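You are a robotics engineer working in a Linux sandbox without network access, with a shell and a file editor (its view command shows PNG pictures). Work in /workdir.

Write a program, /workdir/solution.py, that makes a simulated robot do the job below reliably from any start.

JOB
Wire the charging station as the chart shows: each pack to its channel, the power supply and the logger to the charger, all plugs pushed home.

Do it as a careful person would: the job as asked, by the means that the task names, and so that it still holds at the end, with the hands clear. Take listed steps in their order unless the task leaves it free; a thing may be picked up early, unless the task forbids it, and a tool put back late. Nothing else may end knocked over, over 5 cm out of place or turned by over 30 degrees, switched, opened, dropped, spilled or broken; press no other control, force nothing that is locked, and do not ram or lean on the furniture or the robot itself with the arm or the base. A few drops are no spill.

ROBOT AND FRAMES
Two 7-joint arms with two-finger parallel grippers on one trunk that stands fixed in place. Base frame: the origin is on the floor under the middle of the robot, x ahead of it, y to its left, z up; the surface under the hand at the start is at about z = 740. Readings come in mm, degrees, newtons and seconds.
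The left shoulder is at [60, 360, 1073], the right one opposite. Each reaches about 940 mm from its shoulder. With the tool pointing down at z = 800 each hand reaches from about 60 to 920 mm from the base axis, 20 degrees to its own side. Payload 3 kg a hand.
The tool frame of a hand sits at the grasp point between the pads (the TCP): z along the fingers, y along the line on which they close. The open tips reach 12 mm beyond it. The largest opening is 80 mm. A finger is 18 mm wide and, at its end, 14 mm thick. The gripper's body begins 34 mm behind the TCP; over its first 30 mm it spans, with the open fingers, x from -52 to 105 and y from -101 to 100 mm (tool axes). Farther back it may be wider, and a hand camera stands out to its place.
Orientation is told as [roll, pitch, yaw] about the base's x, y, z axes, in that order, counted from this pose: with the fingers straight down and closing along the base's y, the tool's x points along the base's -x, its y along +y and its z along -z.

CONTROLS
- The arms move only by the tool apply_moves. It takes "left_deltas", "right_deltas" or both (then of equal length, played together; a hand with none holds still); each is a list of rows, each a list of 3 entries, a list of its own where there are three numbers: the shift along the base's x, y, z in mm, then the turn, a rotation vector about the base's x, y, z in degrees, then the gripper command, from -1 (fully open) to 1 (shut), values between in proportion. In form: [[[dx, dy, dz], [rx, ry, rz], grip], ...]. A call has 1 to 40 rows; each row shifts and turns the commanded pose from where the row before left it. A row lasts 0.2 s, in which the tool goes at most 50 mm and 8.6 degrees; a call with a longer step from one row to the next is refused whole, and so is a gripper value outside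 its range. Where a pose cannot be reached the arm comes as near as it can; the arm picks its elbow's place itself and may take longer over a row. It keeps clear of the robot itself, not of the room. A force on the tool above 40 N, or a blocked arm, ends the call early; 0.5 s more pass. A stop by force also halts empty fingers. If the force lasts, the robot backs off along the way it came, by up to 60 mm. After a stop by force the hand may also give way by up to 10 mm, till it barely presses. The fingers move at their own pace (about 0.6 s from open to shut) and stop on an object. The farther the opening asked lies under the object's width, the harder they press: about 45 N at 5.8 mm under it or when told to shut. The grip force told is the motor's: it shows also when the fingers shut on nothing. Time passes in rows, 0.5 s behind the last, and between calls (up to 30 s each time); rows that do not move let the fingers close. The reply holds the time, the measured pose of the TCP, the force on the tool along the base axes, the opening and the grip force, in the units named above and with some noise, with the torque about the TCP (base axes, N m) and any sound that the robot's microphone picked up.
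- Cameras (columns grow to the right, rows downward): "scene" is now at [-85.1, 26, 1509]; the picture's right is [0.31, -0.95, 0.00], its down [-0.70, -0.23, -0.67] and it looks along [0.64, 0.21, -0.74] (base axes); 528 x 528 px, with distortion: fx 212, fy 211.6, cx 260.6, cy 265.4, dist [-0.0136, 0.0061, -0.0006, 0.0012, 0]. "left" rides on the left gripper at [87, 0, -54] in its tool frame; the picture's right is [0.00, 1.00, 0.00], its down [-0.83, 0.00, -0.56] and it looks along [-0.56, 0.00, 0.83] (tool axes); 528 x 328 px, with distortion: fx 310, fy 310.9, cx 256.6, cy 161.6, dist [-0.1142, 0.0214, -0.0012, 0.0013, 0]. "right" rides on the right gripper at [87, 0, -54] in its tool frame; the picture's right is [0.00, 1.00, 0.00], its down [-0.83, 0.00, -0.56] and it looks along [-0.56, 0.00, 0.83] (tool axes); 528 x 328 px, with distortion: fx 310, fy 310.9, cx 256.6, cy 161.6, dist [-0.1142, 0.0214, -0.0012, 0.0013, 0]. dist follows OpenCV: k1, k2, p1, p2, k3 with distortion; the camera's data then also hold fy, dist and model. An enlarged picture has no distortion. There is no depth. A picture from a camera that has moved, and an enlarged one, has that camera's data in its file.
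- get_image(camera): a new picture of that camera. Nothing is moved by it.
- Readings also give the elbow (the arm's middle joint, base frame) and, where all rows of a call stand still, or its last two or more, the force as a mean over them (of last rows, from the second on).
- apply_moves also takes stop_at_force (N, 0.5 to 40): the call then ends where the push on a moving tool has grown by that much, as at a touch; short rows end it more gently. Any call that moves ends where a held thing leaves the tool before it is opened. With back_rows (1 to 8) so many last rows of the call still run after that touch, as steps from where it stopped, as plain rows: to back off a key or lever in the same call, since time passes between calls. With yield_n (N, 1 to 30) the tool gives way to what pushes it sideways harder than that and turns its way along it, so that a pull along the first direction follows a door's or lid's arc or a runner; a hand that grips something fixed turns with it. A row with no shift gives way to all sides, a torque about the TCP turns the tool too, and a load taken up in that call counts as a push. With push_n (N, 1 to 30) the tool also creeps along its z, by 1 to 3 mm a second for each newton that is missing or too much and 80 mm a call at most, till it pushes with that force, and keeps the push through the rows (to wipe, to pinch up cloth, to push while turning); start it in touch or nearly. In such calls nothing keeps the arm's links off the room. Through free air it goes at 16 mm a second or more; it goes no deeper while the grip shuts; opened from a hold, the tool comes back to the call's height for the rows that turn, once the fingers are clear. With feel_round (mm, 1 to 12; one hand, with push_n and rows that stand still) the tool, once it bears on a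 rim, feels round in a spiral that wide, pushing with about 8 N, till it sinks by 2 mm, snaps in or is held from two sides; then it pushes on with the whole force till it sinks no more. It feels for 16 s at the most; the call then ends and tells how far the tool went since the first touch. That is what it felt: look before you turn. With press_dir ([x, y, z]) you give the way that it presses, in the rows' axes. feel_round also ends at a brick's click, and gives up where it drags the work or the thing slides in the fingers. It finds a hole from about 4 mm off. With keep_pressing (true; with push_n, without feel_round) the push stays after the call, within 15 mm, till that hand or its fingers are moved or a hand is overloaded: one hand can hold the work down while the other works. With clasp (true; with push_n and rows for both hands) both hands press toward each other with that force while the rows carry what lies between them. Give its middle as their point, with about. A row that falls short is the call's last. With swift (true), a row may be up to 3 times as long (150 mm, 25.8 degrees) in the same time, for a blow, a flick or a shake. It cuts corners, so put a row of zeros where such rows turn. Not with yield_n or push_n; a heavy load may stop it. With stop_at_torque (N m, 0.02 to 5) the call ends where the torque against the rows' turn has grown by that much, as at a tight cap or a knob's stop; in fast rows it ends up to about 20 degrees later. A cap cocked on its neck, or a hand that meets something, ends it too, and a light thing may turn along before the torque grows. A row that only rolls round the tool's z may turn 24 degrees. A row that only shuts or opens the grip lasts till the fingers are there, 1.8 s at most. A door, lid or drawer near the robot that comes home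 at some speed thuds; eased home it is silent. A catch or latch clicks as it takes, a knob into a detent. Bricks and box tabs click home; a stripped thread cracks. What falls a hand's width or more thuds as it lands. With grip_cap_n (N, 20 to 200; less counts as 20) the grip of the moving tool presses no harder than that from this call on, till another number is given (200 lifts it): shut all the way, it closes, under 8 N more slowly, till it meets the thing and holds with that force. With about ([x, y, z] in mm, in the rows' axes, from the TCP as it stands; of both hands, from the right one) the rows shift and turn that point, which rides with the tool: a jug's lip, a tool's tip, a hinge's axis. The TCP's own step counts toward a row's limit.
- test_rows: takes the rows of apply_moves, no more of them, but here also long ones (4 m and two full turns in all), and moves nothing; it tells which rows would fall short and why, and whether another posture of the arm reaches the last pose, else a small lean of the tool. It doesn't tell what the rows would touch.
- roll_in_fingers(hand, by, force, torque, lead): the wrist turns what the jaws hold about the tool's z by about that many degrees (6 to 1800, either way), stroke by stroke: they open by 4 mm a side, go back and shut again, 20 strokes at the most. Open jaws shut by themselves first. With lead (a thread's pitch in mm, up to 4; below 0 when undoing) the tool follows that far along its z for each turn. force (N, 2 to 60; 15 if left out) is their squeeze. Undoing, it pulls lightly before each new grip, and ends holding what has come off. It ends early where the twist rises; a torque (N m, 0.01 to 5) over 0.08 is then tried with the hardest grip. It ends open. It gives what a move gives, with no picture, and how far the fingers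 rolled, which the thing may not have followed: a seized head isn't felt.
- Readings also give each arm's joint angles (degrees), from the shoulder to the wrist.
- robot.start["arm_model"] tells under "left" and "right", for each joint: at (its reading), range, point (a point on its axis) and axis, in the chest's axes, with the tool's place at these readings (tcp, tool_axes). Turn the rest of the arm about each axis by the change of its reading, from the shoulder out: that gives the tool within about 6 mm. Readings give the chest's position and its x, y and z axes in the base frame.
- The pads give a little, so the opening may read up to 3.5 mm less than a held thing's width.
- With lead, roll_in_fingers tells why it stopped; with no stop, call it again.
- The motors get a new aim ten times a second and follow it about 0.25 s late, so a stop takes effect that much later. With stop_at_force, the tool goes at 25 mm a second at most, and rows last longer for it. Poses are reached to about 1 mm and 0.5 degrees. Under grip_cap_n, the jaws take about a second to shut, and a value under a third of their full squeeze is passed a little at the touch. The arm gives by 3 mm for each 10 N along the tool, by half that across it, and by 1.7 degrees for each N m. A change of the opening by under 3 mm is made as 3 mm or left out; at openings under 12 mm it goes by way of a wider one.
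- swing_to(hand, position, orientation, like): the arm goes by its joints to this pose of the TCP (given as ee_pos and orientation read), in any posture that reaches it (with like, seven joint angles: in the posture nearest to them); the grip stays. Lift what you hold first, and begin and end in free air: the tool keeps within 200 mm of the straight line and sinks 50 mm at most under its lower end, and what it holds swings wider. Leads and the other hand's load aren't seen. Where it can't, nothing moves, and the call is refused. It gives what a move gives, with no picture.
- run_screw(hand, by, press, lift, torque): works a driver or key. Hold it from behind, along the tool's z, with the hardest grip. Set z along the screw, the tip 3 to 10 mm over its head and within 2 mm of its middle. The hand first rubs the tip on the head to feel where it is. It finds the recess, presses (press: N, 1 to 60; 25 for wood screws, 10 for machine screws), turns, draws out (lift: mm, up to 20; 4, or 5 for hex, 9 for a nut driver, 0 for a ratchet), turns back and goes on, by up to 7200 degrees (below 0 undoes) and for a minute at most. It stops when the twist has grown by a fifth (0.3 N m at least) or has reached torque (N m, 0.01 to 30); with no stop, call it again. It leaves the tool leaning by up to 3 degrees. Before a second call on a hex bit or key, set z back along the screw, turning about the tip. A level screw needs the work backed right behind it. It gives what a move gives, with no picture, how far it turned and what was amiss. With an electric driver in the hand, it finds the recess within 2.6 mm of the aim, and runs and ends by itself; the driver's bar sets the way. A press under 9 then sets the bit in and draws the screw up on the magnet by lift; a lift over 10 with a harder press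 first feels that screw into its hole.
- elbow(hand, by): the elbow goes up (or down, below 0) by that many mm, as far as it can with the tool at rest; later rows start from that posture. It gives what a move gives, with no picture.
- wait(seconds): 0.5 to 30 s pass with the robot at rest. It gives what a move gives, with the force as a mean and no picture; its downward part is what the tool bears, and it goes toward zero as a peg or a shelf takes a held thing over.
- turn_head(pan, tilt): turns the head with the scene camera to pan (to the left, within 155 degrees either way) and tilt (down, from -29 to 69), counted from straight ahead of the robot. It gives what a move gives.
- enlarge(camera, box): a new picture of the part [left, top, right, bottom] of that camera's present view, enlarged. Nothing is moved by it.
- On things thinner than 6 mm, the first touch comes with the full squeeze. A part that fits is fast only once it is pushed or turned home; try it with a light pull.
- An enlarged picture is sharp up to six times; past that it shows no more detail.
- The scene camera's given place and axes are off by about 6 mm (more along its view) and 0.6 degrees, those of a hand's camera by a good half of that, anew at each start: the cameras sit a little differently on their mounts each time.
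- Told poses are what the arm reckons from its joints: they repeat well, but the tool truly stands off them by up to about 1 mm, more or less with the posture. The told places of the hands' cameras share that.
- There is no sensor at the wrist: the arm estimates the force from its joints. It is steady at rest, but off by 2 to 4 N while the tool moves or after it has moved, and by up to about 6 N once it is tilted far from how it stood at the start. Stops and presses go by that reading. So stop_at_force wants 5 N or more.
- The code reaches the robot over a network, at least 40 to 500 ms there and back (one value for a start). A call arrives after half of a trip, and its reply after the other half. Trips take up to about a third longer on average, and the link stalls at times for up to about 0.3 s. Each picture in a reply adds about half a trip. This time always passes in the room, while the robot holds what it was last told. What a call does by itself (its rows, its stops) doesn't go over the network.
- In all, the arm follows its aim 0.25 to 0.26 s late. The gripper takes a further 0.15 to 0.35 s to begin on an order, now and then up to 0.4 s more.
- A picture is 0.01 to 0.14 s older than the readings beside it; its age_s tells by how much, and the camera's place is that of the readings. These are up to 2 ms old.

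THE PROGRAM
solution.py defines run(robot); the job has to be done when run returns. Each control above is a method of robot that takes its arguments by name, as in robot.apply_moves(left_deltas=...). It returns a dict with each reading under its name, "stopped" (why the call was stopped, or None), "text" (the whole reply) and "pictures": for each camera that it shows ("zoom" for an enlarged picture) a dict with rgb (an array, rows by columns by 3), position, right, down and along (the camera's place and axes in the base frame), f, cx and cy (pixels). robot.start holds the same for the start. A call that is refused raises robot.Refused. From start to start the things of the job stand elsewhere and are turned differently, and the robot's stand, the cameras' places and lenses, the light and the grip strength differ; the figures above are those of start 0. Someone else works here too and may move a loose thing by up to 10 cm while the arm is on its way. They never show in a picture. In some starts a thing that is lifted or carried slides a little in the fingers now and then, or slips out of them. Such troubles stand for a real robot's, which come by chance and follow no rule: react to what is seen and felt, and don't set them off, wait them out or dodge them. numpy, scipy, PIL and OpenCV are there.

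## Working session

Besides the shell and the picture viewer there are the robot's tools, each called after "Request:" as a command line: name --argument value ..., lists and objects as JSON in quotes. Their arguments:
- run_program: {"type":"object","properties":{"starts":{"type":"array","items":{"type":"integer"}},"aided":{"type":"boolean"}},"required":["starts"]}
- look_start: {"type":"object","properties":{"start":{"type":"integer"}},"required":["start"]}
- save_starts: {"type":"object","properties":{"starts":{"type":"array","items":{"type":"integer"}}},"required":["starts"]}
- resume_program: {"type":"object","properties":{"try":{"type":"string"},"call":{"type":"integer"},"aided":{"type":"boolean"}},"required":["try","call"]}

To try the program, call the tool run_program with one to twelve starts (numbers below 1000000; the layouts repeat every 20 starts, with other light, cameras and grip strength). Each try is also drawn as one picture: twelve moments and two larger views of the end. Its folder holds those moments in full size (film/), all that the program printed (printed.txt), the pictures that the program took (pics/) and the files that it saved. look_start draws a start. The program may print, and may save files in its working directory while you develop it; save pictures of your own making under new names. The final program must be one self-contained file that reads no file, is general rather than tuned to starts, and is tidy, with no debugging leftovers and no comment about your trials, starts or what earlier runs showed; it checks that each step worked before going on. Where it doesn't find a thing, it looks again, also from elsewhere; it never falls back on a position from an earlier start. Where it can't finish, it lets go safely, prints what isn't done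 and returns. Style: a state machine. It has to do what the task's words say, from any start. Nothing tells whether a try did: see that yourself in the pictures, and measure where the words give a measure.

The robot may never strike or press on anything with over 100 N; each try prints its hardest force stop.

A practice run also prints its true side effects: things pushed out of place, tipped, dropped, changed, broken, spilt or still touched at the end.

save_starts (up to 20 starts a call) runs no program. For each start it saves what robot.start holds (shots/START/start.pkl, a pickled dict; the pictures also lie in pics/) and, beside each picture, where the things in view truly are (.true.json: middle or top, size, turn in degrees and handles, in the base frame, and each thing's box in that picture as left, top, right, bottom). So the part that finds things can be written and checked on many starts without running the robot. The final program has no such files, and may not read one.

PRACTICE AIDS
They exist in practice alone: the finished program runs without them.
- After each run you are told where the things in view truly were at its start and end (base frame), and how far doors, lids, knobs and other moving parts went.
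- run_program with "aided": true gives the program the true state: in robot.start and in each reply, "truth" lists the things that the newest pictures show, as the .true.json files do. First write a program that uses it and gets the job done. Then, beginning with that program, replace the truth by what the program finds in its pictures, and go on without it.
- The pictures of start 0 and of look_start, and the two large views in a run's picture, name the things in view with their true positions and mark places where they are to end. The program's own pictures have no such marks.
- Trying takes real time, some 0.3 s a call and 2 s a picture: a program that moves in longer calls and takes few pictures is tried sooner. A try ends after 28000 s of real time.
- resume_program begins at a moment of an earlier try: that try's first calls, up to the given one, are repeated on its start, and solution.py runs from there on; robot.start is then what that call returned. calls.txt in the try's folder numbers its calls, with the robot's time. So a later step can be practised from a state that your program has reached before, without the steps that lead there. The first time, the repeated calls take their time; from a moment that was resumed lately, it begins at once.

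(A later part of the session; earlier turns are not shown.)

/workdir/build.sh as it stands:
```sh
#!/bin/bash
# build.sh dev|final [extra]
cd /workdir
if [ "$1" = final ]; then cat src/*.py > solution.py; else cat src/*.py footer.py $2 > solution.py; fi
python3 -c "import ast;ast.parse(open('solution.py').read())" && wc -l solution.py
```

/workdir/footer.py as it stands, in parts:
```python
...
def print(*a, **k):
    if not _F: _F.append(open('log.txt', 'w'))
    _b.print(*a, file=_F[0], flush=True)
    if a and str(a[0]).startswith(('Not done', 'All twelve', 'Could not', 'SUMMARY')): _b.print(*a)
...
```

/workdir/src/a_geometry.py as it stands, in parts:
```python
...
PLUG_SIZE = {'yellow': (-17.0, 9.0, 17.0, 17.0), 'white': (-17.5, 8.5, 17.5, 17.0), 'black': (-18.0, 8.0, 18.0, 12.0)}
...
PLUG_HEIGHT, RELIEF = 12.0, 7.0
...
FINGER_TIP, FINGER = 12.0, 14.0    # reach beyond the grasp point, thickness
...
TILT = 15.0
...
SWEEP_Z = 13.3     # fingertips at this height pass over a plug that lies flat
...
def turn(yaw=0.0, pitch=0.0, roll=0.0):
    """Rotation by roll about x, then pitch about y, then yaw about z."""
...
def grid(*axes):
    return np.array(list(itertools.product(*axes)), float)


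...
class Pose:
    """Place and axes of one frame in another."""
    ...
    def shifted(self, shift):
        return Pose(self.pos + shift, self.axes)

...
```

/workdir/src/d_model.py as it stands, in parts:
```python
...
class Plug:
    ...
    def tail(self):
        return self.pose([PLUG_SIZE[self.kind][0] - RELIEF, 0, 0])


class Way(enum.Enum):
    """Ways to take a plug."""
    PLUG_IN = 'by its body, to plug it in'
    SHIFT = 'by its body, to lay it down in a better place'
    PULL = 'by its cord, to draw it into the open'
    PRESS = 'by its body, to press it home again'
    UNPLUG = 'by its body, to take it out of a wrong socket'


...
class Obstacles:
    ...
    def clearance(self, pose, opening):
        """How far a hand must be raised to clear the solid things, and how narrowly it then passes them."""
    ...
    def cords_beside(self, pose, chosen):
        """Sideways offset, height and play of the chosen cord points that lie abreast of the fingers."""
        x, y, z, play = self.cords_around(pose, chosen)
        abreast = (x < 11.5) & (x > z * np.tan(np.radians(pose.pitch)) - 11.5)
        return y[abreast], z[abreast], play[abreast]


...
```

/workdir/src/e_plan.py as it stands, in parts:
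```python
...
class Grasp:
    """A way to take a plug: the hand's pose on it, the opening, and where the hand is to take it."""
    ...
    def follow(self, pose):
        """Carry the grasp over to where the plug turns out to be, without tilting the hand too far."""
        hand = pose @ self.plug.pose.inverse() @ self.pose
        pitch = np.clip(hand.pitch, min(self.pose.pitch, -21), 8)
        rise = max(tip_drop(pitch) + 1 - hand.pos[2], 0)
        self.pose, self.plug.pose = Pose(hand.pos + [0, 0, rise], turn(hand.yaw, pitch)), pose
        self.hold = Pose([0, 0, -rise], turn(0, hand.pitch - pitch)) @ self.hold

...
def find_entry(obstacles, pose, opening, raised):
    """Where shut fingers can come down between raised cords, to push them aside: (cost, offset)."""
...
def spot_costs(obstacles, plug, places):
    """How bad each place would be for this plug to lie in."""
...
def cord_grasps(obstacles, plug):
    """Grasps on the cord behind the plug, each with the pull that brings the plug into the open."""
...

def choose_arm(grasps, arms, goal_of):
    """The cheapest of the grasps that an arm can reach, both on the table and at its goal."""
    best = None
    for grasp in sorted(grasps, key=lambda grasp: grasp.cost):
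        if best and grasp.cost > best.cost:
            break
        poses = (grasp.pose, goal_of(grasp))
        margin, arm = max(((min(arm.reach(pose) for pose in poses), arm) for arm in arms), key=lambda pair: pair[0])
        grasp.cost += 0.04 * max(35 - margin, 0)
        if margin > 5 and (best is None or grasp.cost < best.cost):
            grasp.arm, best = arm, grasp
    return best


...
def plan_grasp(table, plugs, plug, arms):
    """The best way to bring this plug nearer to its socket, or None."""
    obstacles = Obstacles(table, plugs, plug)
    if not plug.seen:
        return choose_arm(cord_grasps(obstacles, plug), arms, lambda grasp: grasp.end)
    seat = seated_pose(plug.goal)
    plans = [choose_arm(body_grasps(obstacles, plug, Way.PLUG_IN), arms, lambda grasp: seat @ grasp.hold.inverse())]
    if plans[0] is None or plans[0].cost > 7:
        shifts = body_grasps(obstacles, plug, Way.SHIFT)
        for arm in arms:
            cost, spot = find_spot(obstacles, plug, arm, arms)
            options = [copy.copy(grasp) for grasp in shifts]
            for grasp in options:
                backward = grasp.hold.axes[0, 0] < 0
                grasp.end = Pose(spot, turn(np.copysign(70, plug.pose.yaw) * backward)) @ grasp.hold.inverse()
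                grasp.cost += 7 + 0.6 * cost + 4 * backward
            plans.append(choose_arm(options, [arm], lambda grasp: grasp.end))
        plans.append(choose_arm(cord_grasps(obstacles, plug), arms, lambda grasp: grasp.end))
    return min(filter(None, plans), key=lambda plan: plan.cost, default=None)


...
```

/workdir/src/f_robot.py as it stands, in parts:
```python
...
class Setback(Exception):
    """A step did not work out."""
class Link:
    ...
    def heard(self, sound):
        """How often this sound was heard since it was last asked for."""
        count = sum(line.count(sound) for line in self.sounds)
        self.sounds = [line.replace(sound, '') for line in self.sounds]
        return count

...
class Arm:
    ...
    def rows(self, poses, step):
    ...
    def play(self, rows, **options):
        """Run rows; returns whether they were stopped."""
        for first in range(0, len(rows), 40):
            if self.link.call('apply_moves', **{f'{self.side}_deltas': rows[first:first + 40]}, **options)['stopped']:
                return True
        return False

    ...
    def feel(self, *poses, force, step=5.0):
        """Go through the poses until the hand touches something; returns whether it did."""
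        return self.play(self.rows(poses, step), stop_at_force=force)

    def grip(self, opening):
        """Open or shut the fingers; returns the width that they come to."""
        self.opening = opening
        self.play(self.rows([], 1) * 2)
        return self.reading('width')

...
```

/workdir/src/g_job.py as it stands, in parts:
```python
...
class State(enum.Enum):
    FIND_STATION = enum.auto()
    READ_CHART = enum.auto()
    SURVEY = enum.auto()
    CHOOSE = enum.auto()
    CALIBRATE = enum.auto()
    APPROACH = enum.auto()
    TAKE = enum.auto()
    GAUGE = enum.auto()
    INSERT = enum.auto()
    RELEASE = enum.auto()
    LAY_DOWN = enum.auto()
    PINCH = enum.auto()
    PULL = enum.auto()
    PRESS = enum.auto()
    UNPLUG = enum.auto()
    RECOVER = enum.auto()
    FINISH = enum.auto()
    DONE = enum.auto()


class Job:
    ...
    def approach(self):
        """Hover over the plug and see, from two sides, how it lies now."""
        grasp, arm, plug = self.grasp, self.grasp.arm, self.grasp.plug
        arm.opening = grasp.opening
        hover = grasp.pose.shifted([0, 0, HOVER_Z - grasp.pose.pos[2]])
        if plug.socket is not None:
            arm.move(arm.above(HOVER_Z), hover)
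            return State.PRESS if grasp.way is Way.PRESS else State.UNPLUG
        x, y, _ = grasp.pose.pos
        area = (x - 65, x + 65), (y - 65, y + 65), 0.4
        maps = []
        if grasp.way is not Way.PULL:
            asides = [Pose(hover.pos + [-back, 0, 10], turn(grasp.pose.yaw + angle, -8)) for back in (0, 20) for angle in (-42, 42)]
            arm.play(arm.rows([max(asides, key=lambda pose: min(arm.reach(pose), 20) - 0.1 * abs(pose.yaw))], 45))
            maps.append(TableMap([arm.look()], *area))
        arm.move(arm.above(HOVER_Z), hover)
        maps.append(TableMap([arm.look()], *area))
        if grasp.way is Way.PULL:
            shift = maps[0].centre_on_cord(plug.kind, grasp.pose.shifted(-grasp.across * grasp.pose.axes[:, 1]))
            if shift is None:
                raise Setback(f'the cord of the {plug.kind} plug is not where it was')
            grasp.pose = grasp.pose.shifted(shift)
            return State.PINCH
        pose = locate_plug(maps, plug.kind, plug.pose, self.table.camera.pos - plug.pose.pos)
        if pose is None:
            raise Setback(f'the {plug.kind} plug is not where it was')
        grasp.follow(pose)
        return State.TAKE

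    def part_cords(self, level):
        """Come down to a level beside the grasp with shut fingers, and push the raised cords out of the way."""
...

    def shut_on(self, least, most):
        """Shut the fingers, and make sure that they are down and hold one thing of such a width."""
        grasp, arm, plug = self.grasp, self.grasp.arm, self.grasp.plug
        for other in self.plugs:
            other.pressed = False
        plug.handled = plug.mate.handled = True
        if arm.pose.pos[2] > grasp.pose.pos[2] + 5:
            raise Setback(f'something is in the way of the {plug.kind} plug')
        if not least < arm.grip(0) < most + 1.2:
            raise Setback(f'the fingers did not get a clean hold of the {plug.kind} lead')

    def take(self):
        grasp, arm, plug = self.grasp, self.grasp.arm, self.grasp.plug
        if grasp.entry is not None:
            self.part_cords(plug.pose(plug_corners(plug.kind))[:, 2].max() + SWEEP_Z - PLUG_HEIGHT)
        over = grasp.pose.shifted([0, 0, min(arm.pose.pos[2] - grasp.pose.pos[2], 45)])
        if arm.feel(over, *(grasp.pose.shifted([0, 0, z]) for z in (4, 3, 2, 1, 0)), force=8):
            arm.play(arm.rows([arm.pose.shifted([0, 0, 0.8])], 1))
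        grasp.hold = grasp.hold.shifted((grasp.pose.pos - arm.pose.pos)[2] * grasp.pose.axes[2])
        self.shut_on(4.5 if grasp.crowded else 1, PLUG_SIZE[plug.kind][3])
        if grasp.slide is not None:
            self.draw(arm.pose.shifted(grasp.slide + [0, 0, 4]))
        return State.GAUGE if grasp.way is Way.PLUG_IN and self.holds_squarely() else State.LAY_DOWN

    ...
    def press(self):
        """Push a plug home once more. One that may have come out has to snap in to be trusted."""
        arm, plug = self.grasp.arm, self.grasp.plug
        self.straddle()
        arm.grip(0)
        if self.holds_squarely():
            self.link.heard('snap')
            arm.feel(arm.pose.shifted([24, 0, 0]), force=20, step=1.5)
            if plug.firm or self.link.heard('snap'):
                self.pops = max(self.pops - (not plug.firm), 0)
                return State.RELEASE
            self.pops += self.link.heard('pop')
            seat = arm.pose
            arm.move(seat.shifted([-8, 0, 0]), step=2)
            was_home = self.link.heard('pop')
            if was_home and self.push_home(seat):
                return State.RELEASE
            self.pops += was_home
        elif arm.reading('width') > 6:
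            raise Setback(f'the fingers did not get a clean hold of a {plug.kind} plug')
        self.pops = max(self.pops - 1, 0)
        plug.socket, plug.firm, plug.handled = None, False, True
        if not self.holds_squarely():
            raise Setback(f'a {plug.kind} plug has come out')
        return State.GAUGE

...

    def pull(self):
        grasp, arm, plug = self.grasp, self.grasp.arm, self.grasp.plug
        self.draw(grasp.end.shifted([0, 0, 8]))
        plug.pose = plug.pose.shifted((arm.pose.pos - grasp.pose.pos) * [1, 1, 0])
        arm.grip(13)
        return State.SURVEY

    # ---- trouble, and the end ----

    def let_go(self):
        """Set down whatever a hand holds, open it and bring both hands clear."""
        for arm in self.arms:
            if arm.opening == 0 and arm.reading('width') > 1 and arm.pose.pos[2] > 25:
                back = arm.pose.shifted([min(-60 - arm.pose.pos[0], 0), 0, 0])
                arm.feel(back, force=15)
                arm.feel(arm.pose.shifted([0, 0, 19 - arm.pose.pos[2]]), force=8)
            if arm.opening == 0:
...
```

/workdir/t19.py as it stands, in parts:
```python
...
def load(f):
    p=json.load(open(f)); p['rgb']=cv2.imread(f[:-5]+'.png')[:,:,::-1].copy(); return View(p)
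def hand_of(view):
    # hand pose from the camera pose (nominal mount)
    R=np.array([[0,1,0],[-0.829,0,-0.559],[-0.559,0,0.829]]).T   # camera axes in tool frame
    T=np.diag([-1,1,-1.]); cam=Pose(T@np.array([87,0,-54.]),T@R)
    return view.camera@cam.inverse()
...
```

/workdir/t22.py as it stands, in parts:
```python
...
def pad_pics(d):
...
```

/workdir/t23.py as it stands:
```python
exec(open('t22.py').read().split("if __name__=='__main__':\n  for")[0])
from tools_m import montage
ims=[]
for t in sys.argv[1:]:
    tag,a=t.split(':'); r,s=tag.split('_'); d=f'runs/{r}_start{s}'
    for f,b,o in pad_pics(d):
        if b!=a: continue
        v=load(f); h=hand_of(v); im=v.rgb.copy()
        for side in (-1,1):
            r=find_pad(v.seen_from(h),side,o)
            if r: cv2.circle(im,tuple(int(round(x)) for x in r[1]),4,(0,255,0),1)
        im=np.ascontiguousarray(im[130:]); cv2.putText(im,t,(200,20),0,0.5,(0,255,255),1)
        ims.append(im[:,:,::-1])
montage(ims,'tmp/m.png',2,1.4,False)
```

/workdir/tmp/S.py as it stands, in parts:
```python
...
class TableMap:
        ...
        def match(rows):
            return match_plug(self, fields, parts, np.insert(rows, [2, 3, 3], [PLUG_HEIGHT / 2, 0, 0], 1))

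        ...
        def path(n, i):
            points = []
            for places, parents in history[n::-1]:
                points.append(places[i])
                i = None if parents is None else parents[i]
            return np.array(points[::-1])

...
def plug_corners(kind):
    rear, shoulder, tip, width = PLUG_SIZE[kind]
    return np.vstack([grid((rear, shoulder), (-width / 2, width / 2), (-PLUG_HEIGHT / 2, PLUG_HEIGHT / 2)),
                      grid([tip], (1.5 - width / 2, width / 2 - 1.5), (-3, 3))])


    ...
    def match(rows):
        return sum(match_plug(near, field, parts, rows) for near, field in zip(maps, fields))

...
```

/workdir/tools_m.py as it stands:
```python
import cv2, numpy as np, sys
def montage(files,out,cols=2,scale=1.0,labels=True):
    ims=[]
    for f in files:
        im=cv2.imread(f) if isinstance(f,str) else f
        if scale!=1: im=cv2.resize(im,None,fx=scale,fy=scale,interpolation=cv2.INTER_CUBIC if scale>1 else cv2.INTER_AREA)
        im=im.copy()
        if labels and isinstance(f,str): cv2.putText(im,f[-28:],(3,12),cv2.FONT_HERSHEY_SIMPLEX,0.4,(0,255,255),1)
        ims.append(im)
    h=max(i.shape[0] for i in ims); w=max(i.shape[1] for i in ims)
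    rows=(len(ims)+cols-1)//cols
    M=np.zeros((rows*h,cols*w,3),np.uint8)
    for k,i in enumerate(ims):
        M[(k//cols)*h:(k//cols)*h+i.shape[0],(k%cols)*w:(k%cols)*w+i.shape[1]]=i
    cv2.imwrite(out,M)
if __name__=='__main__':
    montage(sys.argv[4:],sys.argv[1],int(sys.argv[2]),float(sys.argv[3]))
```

```bash
cd /workdir; python3 t23.py 020_87:r 020_87:l; grep -n "fit_station" runs/020_start87/log.txt; grep "push " runs/020_start87/log.txt | head -30;  grep " gauge " runs/020_start87/log.txt | head -30; ls runs/020_start87/pics | head -60 | grep json | tr '\n' ' '
```

```text
4:    fit_station from [705. 128. 740.] to [712.1 131.  739.8] 0.36 mount [ 0.  -0.5 -0.8] [ 1.4 -0.3  0.2] pads 0 sightings [0, 1, 2, 3, 4, 5, 6, 5, 6, 7, 8, 9, 10, 11]
17:    fit_station from [696.3 122.  740. ] to [700.1 125.5 739.3] 0.03 mount [ 0.7  1.6 -0.7] [-0.5  1.7 -0.9] pads 4 sightings [0, 1, 2, 3, 4, 0, 1, 2, 1, 2, 3, 4, 5, 6, 4, 5, 6, 7, 8, 9, 8, 9, 10, 11]
30:    fit_station from [697.1 125.8 740. ] to [700.1 125.6 740.3] 0.22 mount [  0.3  -2.5 -14. ] [-10.7   1.2   3. ] pads 4 sightings [7, 8, 9, 10, 11, 9, 10, 11, 5, 6, 7, 8, 9, 2, 3, 4, 5, 6, 7]
    push yellow 4 left OK dev [-0.6 -0.3  0.8]
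    push yellow 2 left OK dev [0.3 0.5 0.4]
    push white 8 left OK dev [0.  0.  0.5]
    push white 11 right OK dev [-0.6 -0.2 -0.4]
    push black 0 left OK dev [-0.1 -0.2  0.3]
    push black 3 left OK dev [-0.5 -0.1  0.3]
    push yellow 1 left OK dev [-0.2 -0.1  0.8]
    push yellow 9 right OK dev [-1.2  0.4 -0. ]
    push yellow 7 left OK dev [-0.3 -0.1  0.5]
    push yellow 6 left OK dev [-0.5  0.2  0.7]
    push yellow 10 right OK dev [-0.5  0.3 -0.7]
    push yellow 2 left OK dev [-0.3 -0.1  1. ]
    push yellow 5 left OK dev [ 0.7 -0.3  1.4]
    gauge yellow exp [  5.5   0.  -10.4] 15.0 got [  6.4  -0.2 -10.1] 15.4 q 73.5
    gauge yellow exp [  5.2   0.  -17.1] 21.0 got [  4.2   0.6 -16.5] 21.0 q 75.9
    gauge white exp [  7.    0.  -12.6] 21.0 got [  6.1  -0.1 -11.7] 21.0 q 66.2
    gauge white exp [ 5.7  0.  -9.7] 15.0 got [ 4.7 -0.4 -9.9] 14.2 q 69.0
    gauge black exp [  5.2  -0.  -11.4] 15.0 got [ 5.  -0.2 -9.5] 14.5 q 26.1
    gauge black exp [  5.5  -0.  -10.2] 15.0 got [ 5.4 -0.1 -9.7] 15.8 q 28.1
    gauge yellow exp [  5.5   0.  -10.4] 15.0 got [ 2.7  0.1 -8.2] -6.1 q 58.3
    gauge yellow exp [  5.3   0.  -11.2] 15.0 got [  4.9   0.1 -10.2] 14.6 q 73.8
    gauge yellow exp [  4.7   0.  -13.2] 15.0 got [  3.4  -0.2 -12.1] 14.4 q 74.4
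    gauge yellow exp [ 5.5  0.  -9.6] 15.0 got [  3.6   0.1 -10. ] 16.6 q 73.5
    gauge yellow exp [  5.4   0.  -10.9] 15.0 got [ 4.3  0.2 -9.1] 13.2 q 71.9
    gauge yellow exp [  4.7   0.  -13.2] 15.0 got [  3.5  -0.2 -13.5] 13.2 q 74.3
    gauge yellow exp [  3.8   0.  -16.9] 15.0 got [  2.7   0.1 -15.6] 11.6 q 66.5
    gauge yellow exp [  8.3   0.  -11.7] 15.0 got [  9.3   0.  -13.7] 8.9 q 67.2
000_left.json 000_right.json 000_scene.json 004_scene.json 005_zoom.json 006_zoom.json 007_zoom.json 008_zoom.json 012_zoom.json 015_zoom.json 017_left.json 020_left.json 022_left.json 024_left.json 027_left.json 033_zoom.json 037_zoom.json 039_right.json 041_right.json 044_right.json 046_right.json 050_zoom.json 051_zoom.json 054_left.json 056_left.json 061_zoom.json 071_zoom.json 072_zoom.json 075_left.json 077_left.json 
```

View /workdir/tmp/m.png

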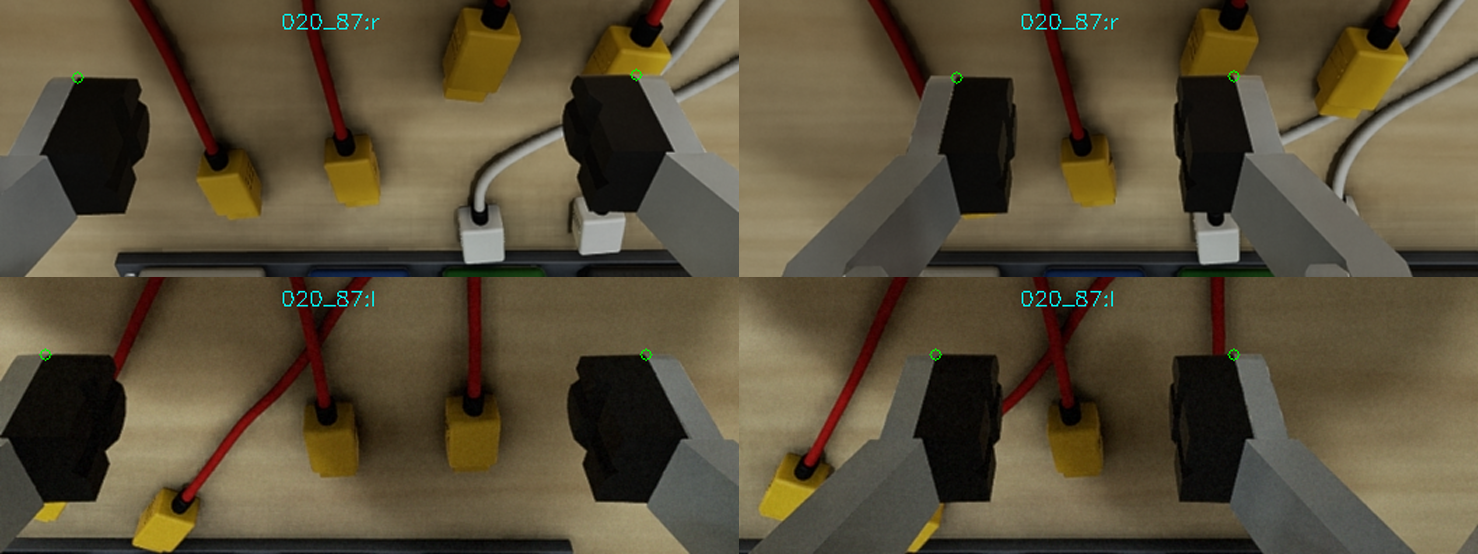

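```bash
cd /workdir; cat > t25.py <<'E'
exec(open('t22.py').read().split("if __name__=='__main__':\n  for")[0])
import pickle
def logged(d):
    W={}
    for l in open(d+'/log.txt'):
        m=re.match(r'\s+c(\d+) t\S+ ([lr]) n\d+ \[(.*?)\] y(\S+) p(\S+)',l)
        if m: W[int(m[1])]=(np.array(m[3].split(),float),float(m[5]))
    calls=[int(l.split()[0]) for l in open(d+'/calls.txt') if l.split()[3] == 'enlarge']
    files=sorted(glob.glob(d+'/pics/*_zoom.json'),key=lambda f:int(os.path.basename(f).split('_')[0]))
    return {f:W.get(n-1) for n,f in zip(calls,files)}
if __name__=='__main__':
  for t in sys.argv[1:]:
    r,s=t.split('_'); d=f'runs/{r}_start{s}'; L=logged(d)
    S=pickle.load(open(d+'/states.pkl','rb')); fr=Pose(*S[min(S)]['frame'])
    for f,a,o in pad_pics(d):
        h=hand_of(load(f)); print(t,a,h.pos-fr(L[f][0]),'%.2f'%(h.pitch-L[f][1]),'%.2f'%(h.yaw-fr.yaw))
E
python3 t25.py 020_87 017_70 020_86 020_75; grep fit_st runs/017_start70/log.txt | cut -c1-130;  grep "push " runs/017_start70/log.txt | head -30
```

```text
020_87 l [0.89 0.38 0.11] -0.14 0.16
020_87 l [1.01 0.49 0.14] -0.16 -0.25
020_87 r [ 5.22 -0.61 -5.06] -0.19 -0.27
020_87 r [ 4.91 -0.47 -4.97] -0.18 0.27
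017_70 l [0.76 0.49 0.34] -0.34 0.03
017_70 l [0.78 0.55 0.27] -0.26 0.07
017_70 r [1.58 0.39 0.83] -0.24 -0.07
017_70 r [1.6  0.27 0.75] -0.26 -0.06
020_86 l [0.61 0.22 0.16] -0.25 -0.04
020_86 l [0.47 0.28 0.47] -0.26 -0.03
020_86 r [1.38 0.7  0.67] -0.29 0.07
020_86 r [1.39 0.84 0.49] -0.30 -0.49
020_75 l [ 0.15  0.18 -0.13] -0.22 0.15
020_75 l [0.07 0.   0.11] -0.21 -0.34
020_75 l [0.42 0.33 0.36] -0.21 0.11
020_75 r [1.47 0.79 0.32] -0.22 -0.24
020_75 r [1.37 0.71 0.62] -0.22 -0.22
    fit_station from [705. 125. 740.] to [702.4 124.2 740.1] 0.03 mount [-0.   0.4  0.4] [-0.9  1.1 -1.2] pads 0 sightings [0, 1, 
    fit_station from [702.4 121.2 740. ] to [700.  125.5 739.1] 0.05 mount [ 2.5 -1.  -4. ] [ 1.8 -2.4  0.8] pads 4 sightings [0, 
    fit_station from [700.1 118.2 740. ] to [693.2 120.7 741.6] 0.14 mount [-0.3 -4.6 -0.4] [ 1.5  2.4 -0.4] pads 4 sightings [7, 
    push yellow 7 left OK dev [-1.1 -0.2  0.9]
    push yellow 10 right OK dev [ 1.8  0.9 -0.5]
    push yellow 6 left OK dev [-0.8 -0.1  1. ]
    push yellow 9 right OK dev [1.  0.9 0. ]
    push black 0 left OK dev [ 1.6  0.7 -1.3]
    push black 3 left OK dev [-0.5  0.4  0.5]
    push white 11 right OK dev [ 3.   0.5 -0.1]
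    push white 8 left OK dev [ 1.4 -0.   0.9]
    push yellow 4 left OK dev [-0.2  1.2  2.5]
    push yellow 2 left OK dev [-0.3  0.3  0.9]
    push yellow 5 left OK dev [-0.7  0.5  1.2]
    push yellow 1 left OK dev [-0.5  0.5  0.5]
    push yellow 6 left OK dev [ 0.7 -0.4  0.8]
    push yellow 7 left OK dev [-0.2  0.8  3.2]
```

```bash
cd /workdir; python3 - <<'E'
s=open('src/g_job.py').read()
s=s.replace('''        self.pops = max(self.pops - 1, 0)
        plug.socket, plug.firm, plug.handled = None, False, True''','''        self.pops = max(self.pops + self.link.heard('pop') - 1, 0)
        plug.socket, plug.firm, plug.handled = None, False, True''')
open('src/g_job.py','w').write(s)
E
python3 show.py 020_81 | tail -60 | cut -c1-200; cat t12.py; cat mkres.py | cut -c1-220
```

```text
c333 (unseen 5a) 5a b PULL>0 l 28.9 ENTRY |APPROACH: the cord of the black plug is not where it was
c339 (unseen 5a) 5a b PULL>0 l 30.3 |APPROACH: the cord of the black plug is not where it was
c345 (unseen 5a) 5a b PULL>0 l 32.2 |APPROACH: the cord of the black plug is not where it was
c351 (unseen 5a) 5a b PULL>0 l 31.3 |APPROACH: the cord of the black plug is not where it was
c357 (unseen 5a) 5a b PULL>0 l 34.8 |APPROACH: the cord of the black plug is not where it was
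c363 (unseen 5a) 5a b PULL>0 l 35.2 |APPROACH: the cord of the black plug is not where it was
c369 (unseen 5a) 5a b PULL>0 l 34.8 |APPROACH: the cord of the black plug is not where it was
c375 (unseen 5a) 5a b PULL>0 l 38.2 ENTRY |APPROACH: the cord of the black plug is not where it was
c381 (unseen 5a) 5a b PULL>0 l 40.3 ENTRY |APPROACH: the cord of the black plug is not where it was
c387 (unseen 5a) 5a b PULL>0 l 40.9 ENTRY
c403 5a b PULL>0 l 41.0
c416 5a b PULL>0 l 41.4 ENTRY
c432 5a b PULL>0 l 43.4 ENTRY
c448 5a b PLUG_IN>0 l 1.5 ENTRY |ok
c511 - y SECURE>5 l 0 |POP@c517 |PRESS: a yellow plug has come out
c526 5b b PRESS>3 l 0.0 |POP@c532 |ok
c539 2a y PRESS>1 l 0.0 |POP@c545 |ok
c552 0a y PRESS>2 l 0.0 |POP@c558 |ok
c565 3b y PRESS>7 l 0.0 |POP@c571 |ok
c578 4b w PRESS>8 l 0.0 |POP@c584 |ok
c591 0b y PRESS>4 l 0.0 |POP@c597 |ok
c604 1b y PRESS>6 l 0.0 |POP@c610 |ok
c617 1a y PRESS>10 r 0.0 |POP@c623 |ok
c630 3a y PRESS>9 l 0.0 |POP@c636 |ok
c643 4a w PRESS>11 r 0.0 |POP@c649 |ok
c656 5a b PRESS>0 l 0.0 |POP@c662 |ok
c669 2b y PULL>5 l 21.1
c681 2b y PULL>5 l 22.1 |APPROACH: the cord of the yellow plug is not where it was
c687 2b y PULL>5 l 26.5 |APPROACH: the cord of the yellow plug is not where it was
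c693 2b y PULL>5 l 26.6 |APPROACH: the cord of the yellow plug is not where it was
c699 2b y PULL>5 l 29.4 |APPROACH: the cord of the yellow plug is not where it was
c705 2b y PULL>5 l 31.3 ENTRY |PINCH: the fingers did not get a clean hold of the yellow lead
c718 2b y PULL>5 l 32.7 |APPROACH: the cord of the yellow plug is not where it was
c724 2b y PULL>5 l 33.3 |APPROACH: the cord of the yellow plug is not where it was
c730 2b y PULL>5 l 36.7 |APPROACH: the cord of the yellow plug is not where it was
c736 2b y PULL>5 l 37.6 ENTRY |APPROACH: the cord of the yellow plug is not where it was
c742 2b y PULL>5 l 36.3 |APPROACH: the cord of the yellow plug is not where it was
c748 2b y PULL>5 l 40.5 ENTRY |APPROACH: the cord of the yellow plug is not where it was
c754 2b y PULL>5 l 42.4 |APPROACH: the cord of the yellow plug is not where it was
c760 2b y PULL>5 l 43.6 |APPROACH: the cord of the yellow plug is not where it was
c766 2b y PULL>5 l 45.5 ENTRY |APPROACH: the cord of the yellow plug is not where it was
c772 2b y PULL>5 l 47.1 ENTRY |APPROACH: the cord of the yellow plug is not where it was
c778 2b y PULL>5 l 47.5 ENTRY |APPROACH: the cord of the yellow plug is not where it was
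c784 2b y PULL>5 l 49.5 |APPROACH: the cord of the yellow plug is not where it was
c790 2b y PULL>5 l 51.0 |APPROACH: the cord of the yellow plug is not where it was
c796 2b y PULL>5 l 53.1 ENTRY |PINCH: something is in the way of the yellow plug
c807 2b y PULL>5 l 39.8 |APPROACH: the cord of the yellow plug is not where it was
c813 2b y PULL>5 l 42.5 |APPROACH: the cord of the yellow plug is not where it was
c819 2b y PULL>5 l 44.2 |APPROACH: the cord of the yellow plug is not where it was
c825 2b y PULL>5 l 45.9 |APPROACH: the cord of the yellow plug is not where it was
c831 2b y PULL>5 l 47.7 |APPROACH: the cord of the yellow plug is not where it was
c837 2b y PULL>5 l 46.6
c849 2b y PULL>5 l 46.2
c861 2b y PULL>5 l 53.2
c873 2b y PULL>5 l 50.5 |PINCH: the fingers did not get a clean hold of the yellow lead
c883
c885
c888
c891
c893 |Not done: the right plug is not home in channel 2
# re-plan at saved moments: t12.py 013_44:180 ...
from dev import *
import sys,os,types
from tools_m import montage
S=types.ModuleType('S'); exec(compile(open('solution.py').read(),'/workdir/solution.py','exec'),S.__dict__)
S.Arm.park=lambda s:None; os.chdir('tmp/o'); fs=[]
for k,a in enumerate(sys.argv[1:]):
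    tag,n=a.split(':'); job=S.Job(S._Proxy(types.SimpleNamespace(start={},Refused=Exception))); S._JOB[0]=job
    restore(S,tag,int(n),job); job.link.robot.n=k; t=time.time()
    for kind in S.PLUG_SIZE: S.match_plugs(job.table,[p for p in job.plugs if p.kind==kind])
    S.sort_layers(job.table,job.plugs); S.raise_cords(job.table,job.plugs); t1=time.time()
    for arm in job.arms: arm.mount=arm.mount or S.small_pose(np.zeros(6))
    S.Arm.parked=True
    job.choose(); S.print(a,'time %.1f %.1f'%(t1-t,time.time()-t1)); fs.append('d%03d_survey.jpg'%k)
montage(fs[:8],'../m.png',2,0.9,False)
print(''.join(l for l in open('log.txt') if not l.startswith(('CHOOSE','    0a')) or '=' in l))
"""mkres.py 017_66:262 016_55:279 ... -> x_res.py: resumes the job at a saved survey (picked by the start time), for N calls"""
import sys,pickle,glob,re,numpy as np
def plain(x):
    if isinstance(x,np.ndarray): return x.tolist()
    if isinstance(x,dict): return {k:plain(v) for k,v in x.items()}
    if isinstance(x,(list,tuple)): return [plain(v) for v in x]
    if isinstance(x,np.generic): return x.item()
    return x
S={}
for a in sys.argv[2:]:
    tag,n=a.split(':'); d=glob.glob('runs/'+tag.replace('_','_start'))[0]
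    t=float(re.search(r'^ *%s +([\d.]+) s'%n,open(d+'/calls.txt').read(),re.M)[1])
    S[t]=(int(n),plain(pickle.load(open(d+'/states.pkl','rb'))[int(n)]))
open('x_res.py','w').write('''

_RES = %r
def _EXTRA(job):
    t = min(_RES, key=lambda t: abs(t - job.link.readings['t'])); n, s = _RES[t]
    P = lambda p: p and Pose(p[0], np.array(p[1]))
    job.link.robot.n = n
    job.frame, job.mount = P(s['frame']), P(s['mount'])
    for a, (f, m) in zip(job.arms, s['arms']): a.frame, a.mount, a.opening = P(f), P(m), a.reading('width')
    for p, q in zip(job.plugs, s['plugs']):
        p.pose, p.socket, p.goal, p.mate, p.firm = P(q['pose']), q['socket'], q['goal'], job.plugs[q['mate']], q['socket'] is not None
    for a, b in ((2, 4), (1, 5), (10, 6), (9, 7), (0, 3), (11, 8)): job.partner.update({a: b, b: a})
    job.scene = job.link.picture('scene'); job.link.robot.n = n - 2
    state = State.SURVEY
    while state is not State.DONE:
        if state is State.CHOOSE and (job.link.robot.n > n + %s or all(p.firm for p in job.plugs)): state = State.FINISH
        try: state = getattr(job, state.name.lower())()
        except Setback as e: print(f'{state.name}: {e}'); state = State.RECOVER
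''' % (S, sys.argv[1]))
```

```bash
cd /workdir; python3 show.py 020_81 254 333 669 873 >/dev/null
```

```text
(no output)
```

View /workdir/tmp/m.png

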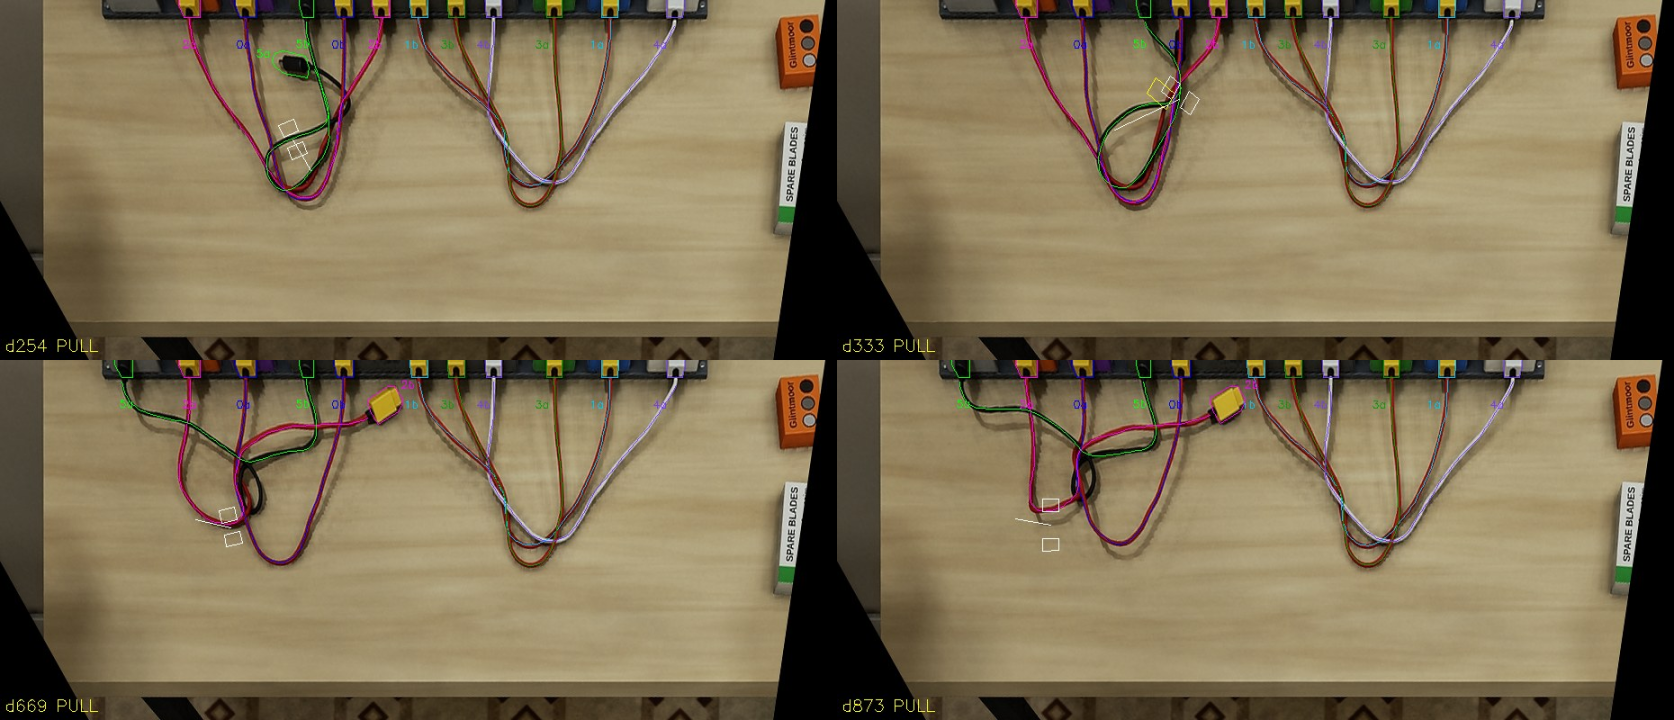

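```bash
cd /workdir; python3 - <<'E'
s=open('src/d_model.py').read()
s=s.replace('''    PRESS = 'by its body, to press it home again'
''','''    DRAG = 'with shut fingertips on its top, to draw it into the open'
    PRESS = 'by its body, to press it home again'
''')
open('src/d_model.py','w').write(s)

s=open('src/e_plan.py').read()
s=s.replace('''def choose_arm(''','''def drags(obstacles, plug):
    """Ways to draw a plug into the open under the shut fingertips, where there is no room to take it."""
    raised = (obstacles.own > 14) & (obstacles.cords[:, 2] > SWEEP_Z + 0.5)
    grasps = []
    for yaw, across, direction in grid((0, -12, 12), (0, -7, 7), (180, 155, 205, 125, 235)):
        axes, way = turn(yaw, -TILT), turn(direction)[:, 0]
        pose = Pose(plug.pose([-4, 0, PLUG_HEIGHT / 2]) - 4 * way - axes @ [-9, across, -FINGER_TIP], axes)
        path = [pose.shifted(length * way + [0, 0, 1]) for length in (0, 20, 40, 60)]
        if any(obstacles.clearance(point, 0)[0] > 0 for point in path):
            continue
        beside = [obstacles.cords_beside(point, raised) for point in path]
        plays = [play[abs(y) < FINGER + 4].min(initial=np.inf) for y, _, play in beside]
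        entry_cost, entry = find_entry(obstacles, pose, 0, raised) if plays[0] < np.inf else (0, None)
        cost = (15 + 0.4 * spot_costs(obstacles, plug, plug.pose.pos + 48 * way) + 0.05 * abs(yaw) + 0.2 * abs(across)
                + entry_cost + sum(np.interp(plays, (25, 70, 999, 1000), (20, 2, 1, 0))) + 4 * bool(plug.beneath))
        if cost < np.inf:
            grasps.append(Grasp(plug, Way.DRAG, cost, pose, 0, path[-1]))
            grasps[-1].entry, grasps[-1].slide = entry, 60 * way
    return grasps


def choose_arm(''',1)
s=s.replace('''        plans.append(choose_arm(cord_grasps(obstacles, plug), arms, lambda grasp: grasp.end))
''','''        plans.append(choose_arm(cord_grasps(obstacles, plug) + drags(obstacles, plug), arms, lambda grasp: grasp.end))
''')
open('src/e_plan.py','w').write(s)

s=open('src/g_job.py').read()
s=s.replace('''    PULL = enum.auto()
''','''    PULL = enum.auto()
    DRAG = enum.auto()
''')
s=s.replace('''        grasp.follow(pose)
        return State.TAKE
''','''        grasp.follow(pose)
        return State.DRAG if grasp.way is Way.DRAG else State.TAKE
''')
s=s.replace('''            self.part_cords(plug.pose(plug_corners(plug.kind))[:, 2].max() + SWEEP_Z - PLUG_HEIGHT)
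''','''            self.part_cords(plug.sweep_z)
''')
s=s.replace('''    def shut_on(self, least, most):
        """Shut the fingers, and make sure that they are down and hold one thing of such a width."""
        grasp, arm, plug = self.grasp, self.grasp.arm, self.grasp.plug
        for other in self.plugs:
            other.pressed = False
        plug.handled = plug.mate.handled = True
        if arm.pose.pos[2] > grasp.pose.pos[2] + 5:
            raise Setback(f'something is in the way of the {plug.kind} plug')
        if not least < arm.grip(0) < most + 1.2:
            raise Setback(f'the fingers did not get a clean hold of the {plug.kind} lead')
''','''    def check_down(self):
        """Note that a lead was touched, and make sure that the fingers got down to it."""
        grasp, plug = self.grasp, self.grasp.plug
        for other in self.plugs:
            other.pressed = False
        plug.handled = plug.mate.handled = True
        if grasp.arm.pose.pos[2] > grasp.pose.pos[2] + 5:
            raise Setback(f'something is in the way of the {plug.kind} plug')

    def shut_on(self, least, most):
        """Shut the fingers, and make sure that they hold one thing of such a width."""
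        self.check_down()
        if not least < self.grasp.arm.grip(0) < most + 1.2:
            raise Setback(f'the fingers did not get a clean hold of the {self.grasp.plug.kind} lead')
''')
s=s.replace('''    # ---- trouble, and the end ----
''','''    def drag(self):
        grasp, arm, plug = self.grasp, self.grasp.arm, self.grasp.plug
        if grasp.entry is not None:
            self.part_cords(plug.sweep_z)
        else:
            arm.feel(grasp.pose.shifted([0, 0, 5]), force=8)
        arm.feel(grasp.pose.shifted([0, 0, -8]), force=6, step=1)
        self.check_down()
        start = arm.pose
        arm.play(arm.rows([start.shifted(grasp.slide)], 2.5), push_n=7, press_dir=[0, 0, -1])
        plug.pose = plug.pose.shifted((arm.pose.pos - start.pos) * [0.8, 0.8, 0])
        return State.SURVEY

    # ---- trouble, and the end ----
''')
open('src/g_job.py','w').write(s)
s=open('src/d_model.py').read()
s=s.replace('''        return self.pose([PLUG_SIZE[self.kind][0] - RELIEF, 0, 0])
''','''        return self.pose([PLUG_SIZE[self.kind][0] - RELIEF, 0, 0])

    @property
    def sweep_z(self):
        """The height at which fingertips just pass over it."""
        return self.pose(plug_corners(self.kind))[:, 2].max() + SWEEP_Z - PLUG_HEIGHT
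''')
open('src/d_model.py','w').write(s)
E
./build.sh dev; python3 t12.py 020_81:669 020_81:254 020_80:121 020_87:346 | cut -c1-220
```

```text
2090 solution.py
    rank 2b>5:12.0
    -> 2b yellow DRAG goal 5 left cost 15.2 [-24.9  24.2  25.9] yaw 0 tilt 15 open 0 [-84.9  24.2  26.9] SLIDE 
020_81:669 time 1.7 0.8
    rank 5a>0:2.1
    -> 5a black PULL goal 0 left cost 14.0 [-133.   125.3   12.4] yaw -69 tilt -0 open 13 [-167.6  105.3   12.4]  
020_81:254 time 1.6 0.7
    rank 3b>7:53.8 1b>5:56.2 0a>6:58.9 1a>1:61.4 4a>8:63.3 0b>10:63.6
    -> 3b yellow PULL goal 7 left cost 13.4 [-102.  -114.1   12.4] yaw 15 tilt -0 open 17 [-171.3  -74.1   12.4]  
020_80:121 time 1.7 1.1
    rank 1a>5:14.4
    -> 1a yellow PULL goal 5 left cost 15.6 [-77.5 171.6  12.4] yaw 8 tilt -0 open 13 [-154.1  194.4   12.4]  ENTRY [-2.9 19.8  0. ]
020_87:346 time 1.6 0.8
```

View /workdir/tmp/m.png

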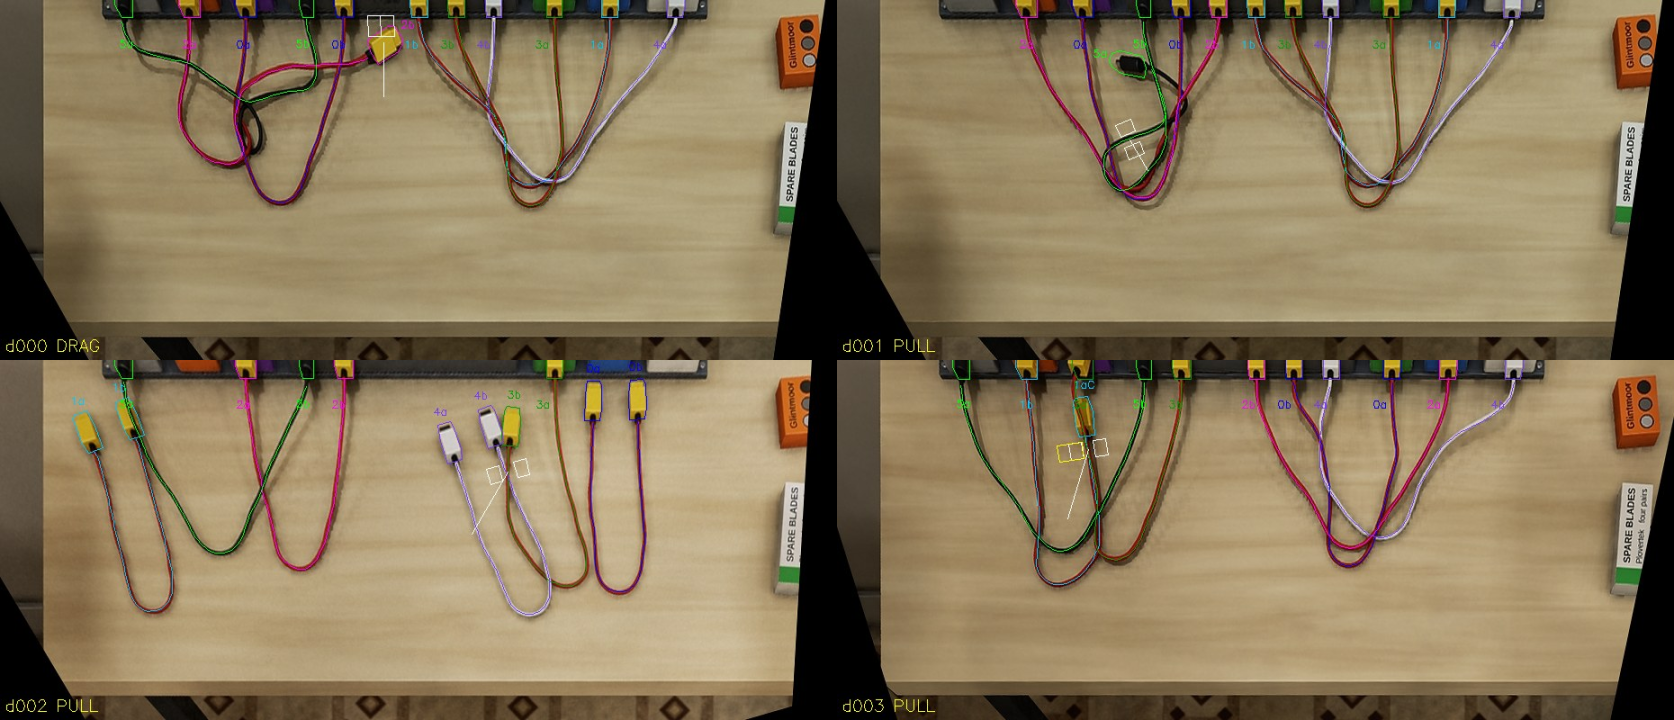

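```bash
cd /workdir; python3 mkres.py 160 020_81:669; ./build.sh dev x_res.py
```

```text
2108 solution.py
```

Request:
resume_program --try "020_start81" --call 669

```text
start 81: the program ran to its end; ended at 1474 s after 27 calls; force stops 9, the hardest at 73 N; side effects: none; picture: runs/022_start81/film.png
truly, at the start (base frame, mm): black power lead middle [603.0, 318.0, 745.0]; black power plug middle [722.0, 285.0, 746.0], turned -116.0 degrees; black power plug middle [699.0, 241.0, 746.0], turned -118.0 degrees; red charging lead middle [543.0, 491.0, 743.0]; yellow charging plug middle [666.0, 484.0, 746.0], turned -104.0 degrees; yellow charging plug middle [654.0, 438.0, 746.0], turned -104.0 degrees; red charging lead middle [643.0, 313.0, 743.0]; yellow charging plug middle [749.0, 375.0, 746.0], turned -71.0 degrees; yellow charging plug middle [764.0, 329.0, 746.0], turned -70.0 degrees; red charging lead middle [584.0, 32.0, 743.0]; yellow charging plug middle [706.0, 28.0, 746.0], turned -103.0 degrees; yellow charging plug middle [696.0, -19.0, 746.0], turned -103.0 degrees; red charging lead middle [615.0, -128.0, 743.0]; yellow charging plug middle [731.0, -90.0, 746.0], turned -83.0 degrees; yellow charging plug middle [737.0, -138.0, 746.0], turned -83.0 degrees; white data lead middle [657.0, 143.0, 743.0]
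truly, at the end (base frame, mm): black power lead middle [595.0, 260.0, 745.0]; black power plug middle [717.0, 268.0, 746.0], turned 94.0 degrees; black power plug middle [711.0, 248.0, 746.0], turned 80.0 degrees; red charging lead middle [543.0, 491.0, 743.0]; yellow charging plug middle [666.0, 484.0, 746.0], turned -104.0 degrees; yellow charging plug middle [654.0, 438.0, 746.0], turned -104.0 degrees; red charging lead middle [671.0, 240.0, 751.0]; yellow charging plug middle [791.0, 195.0, 772.0], turned -90.0 degrees; yellow charging plug middle [757.0, 325.0, 746.0], turned -50.0 degrees; red charging lead middle [583.0, 30.0, 743.0]; yellow charging plug middle [702.0, 14.0, 746.0], turned -111.0 degrees; yellow charging plug middle [696.0, -19.0, 746.0], turned -103.0 degrees; red charging lead middle [615.0, -128.0, 743.0]; yellow charging plug middle [731.0, -90.0, 746.0], turned -83.0 degrees; yellow charging plug middle [737.0, -138.0, 746.0], turned -83.0 degrees; white data lead middle [661.0, 135.0, 743.0]
All twelve plugs are home.
```

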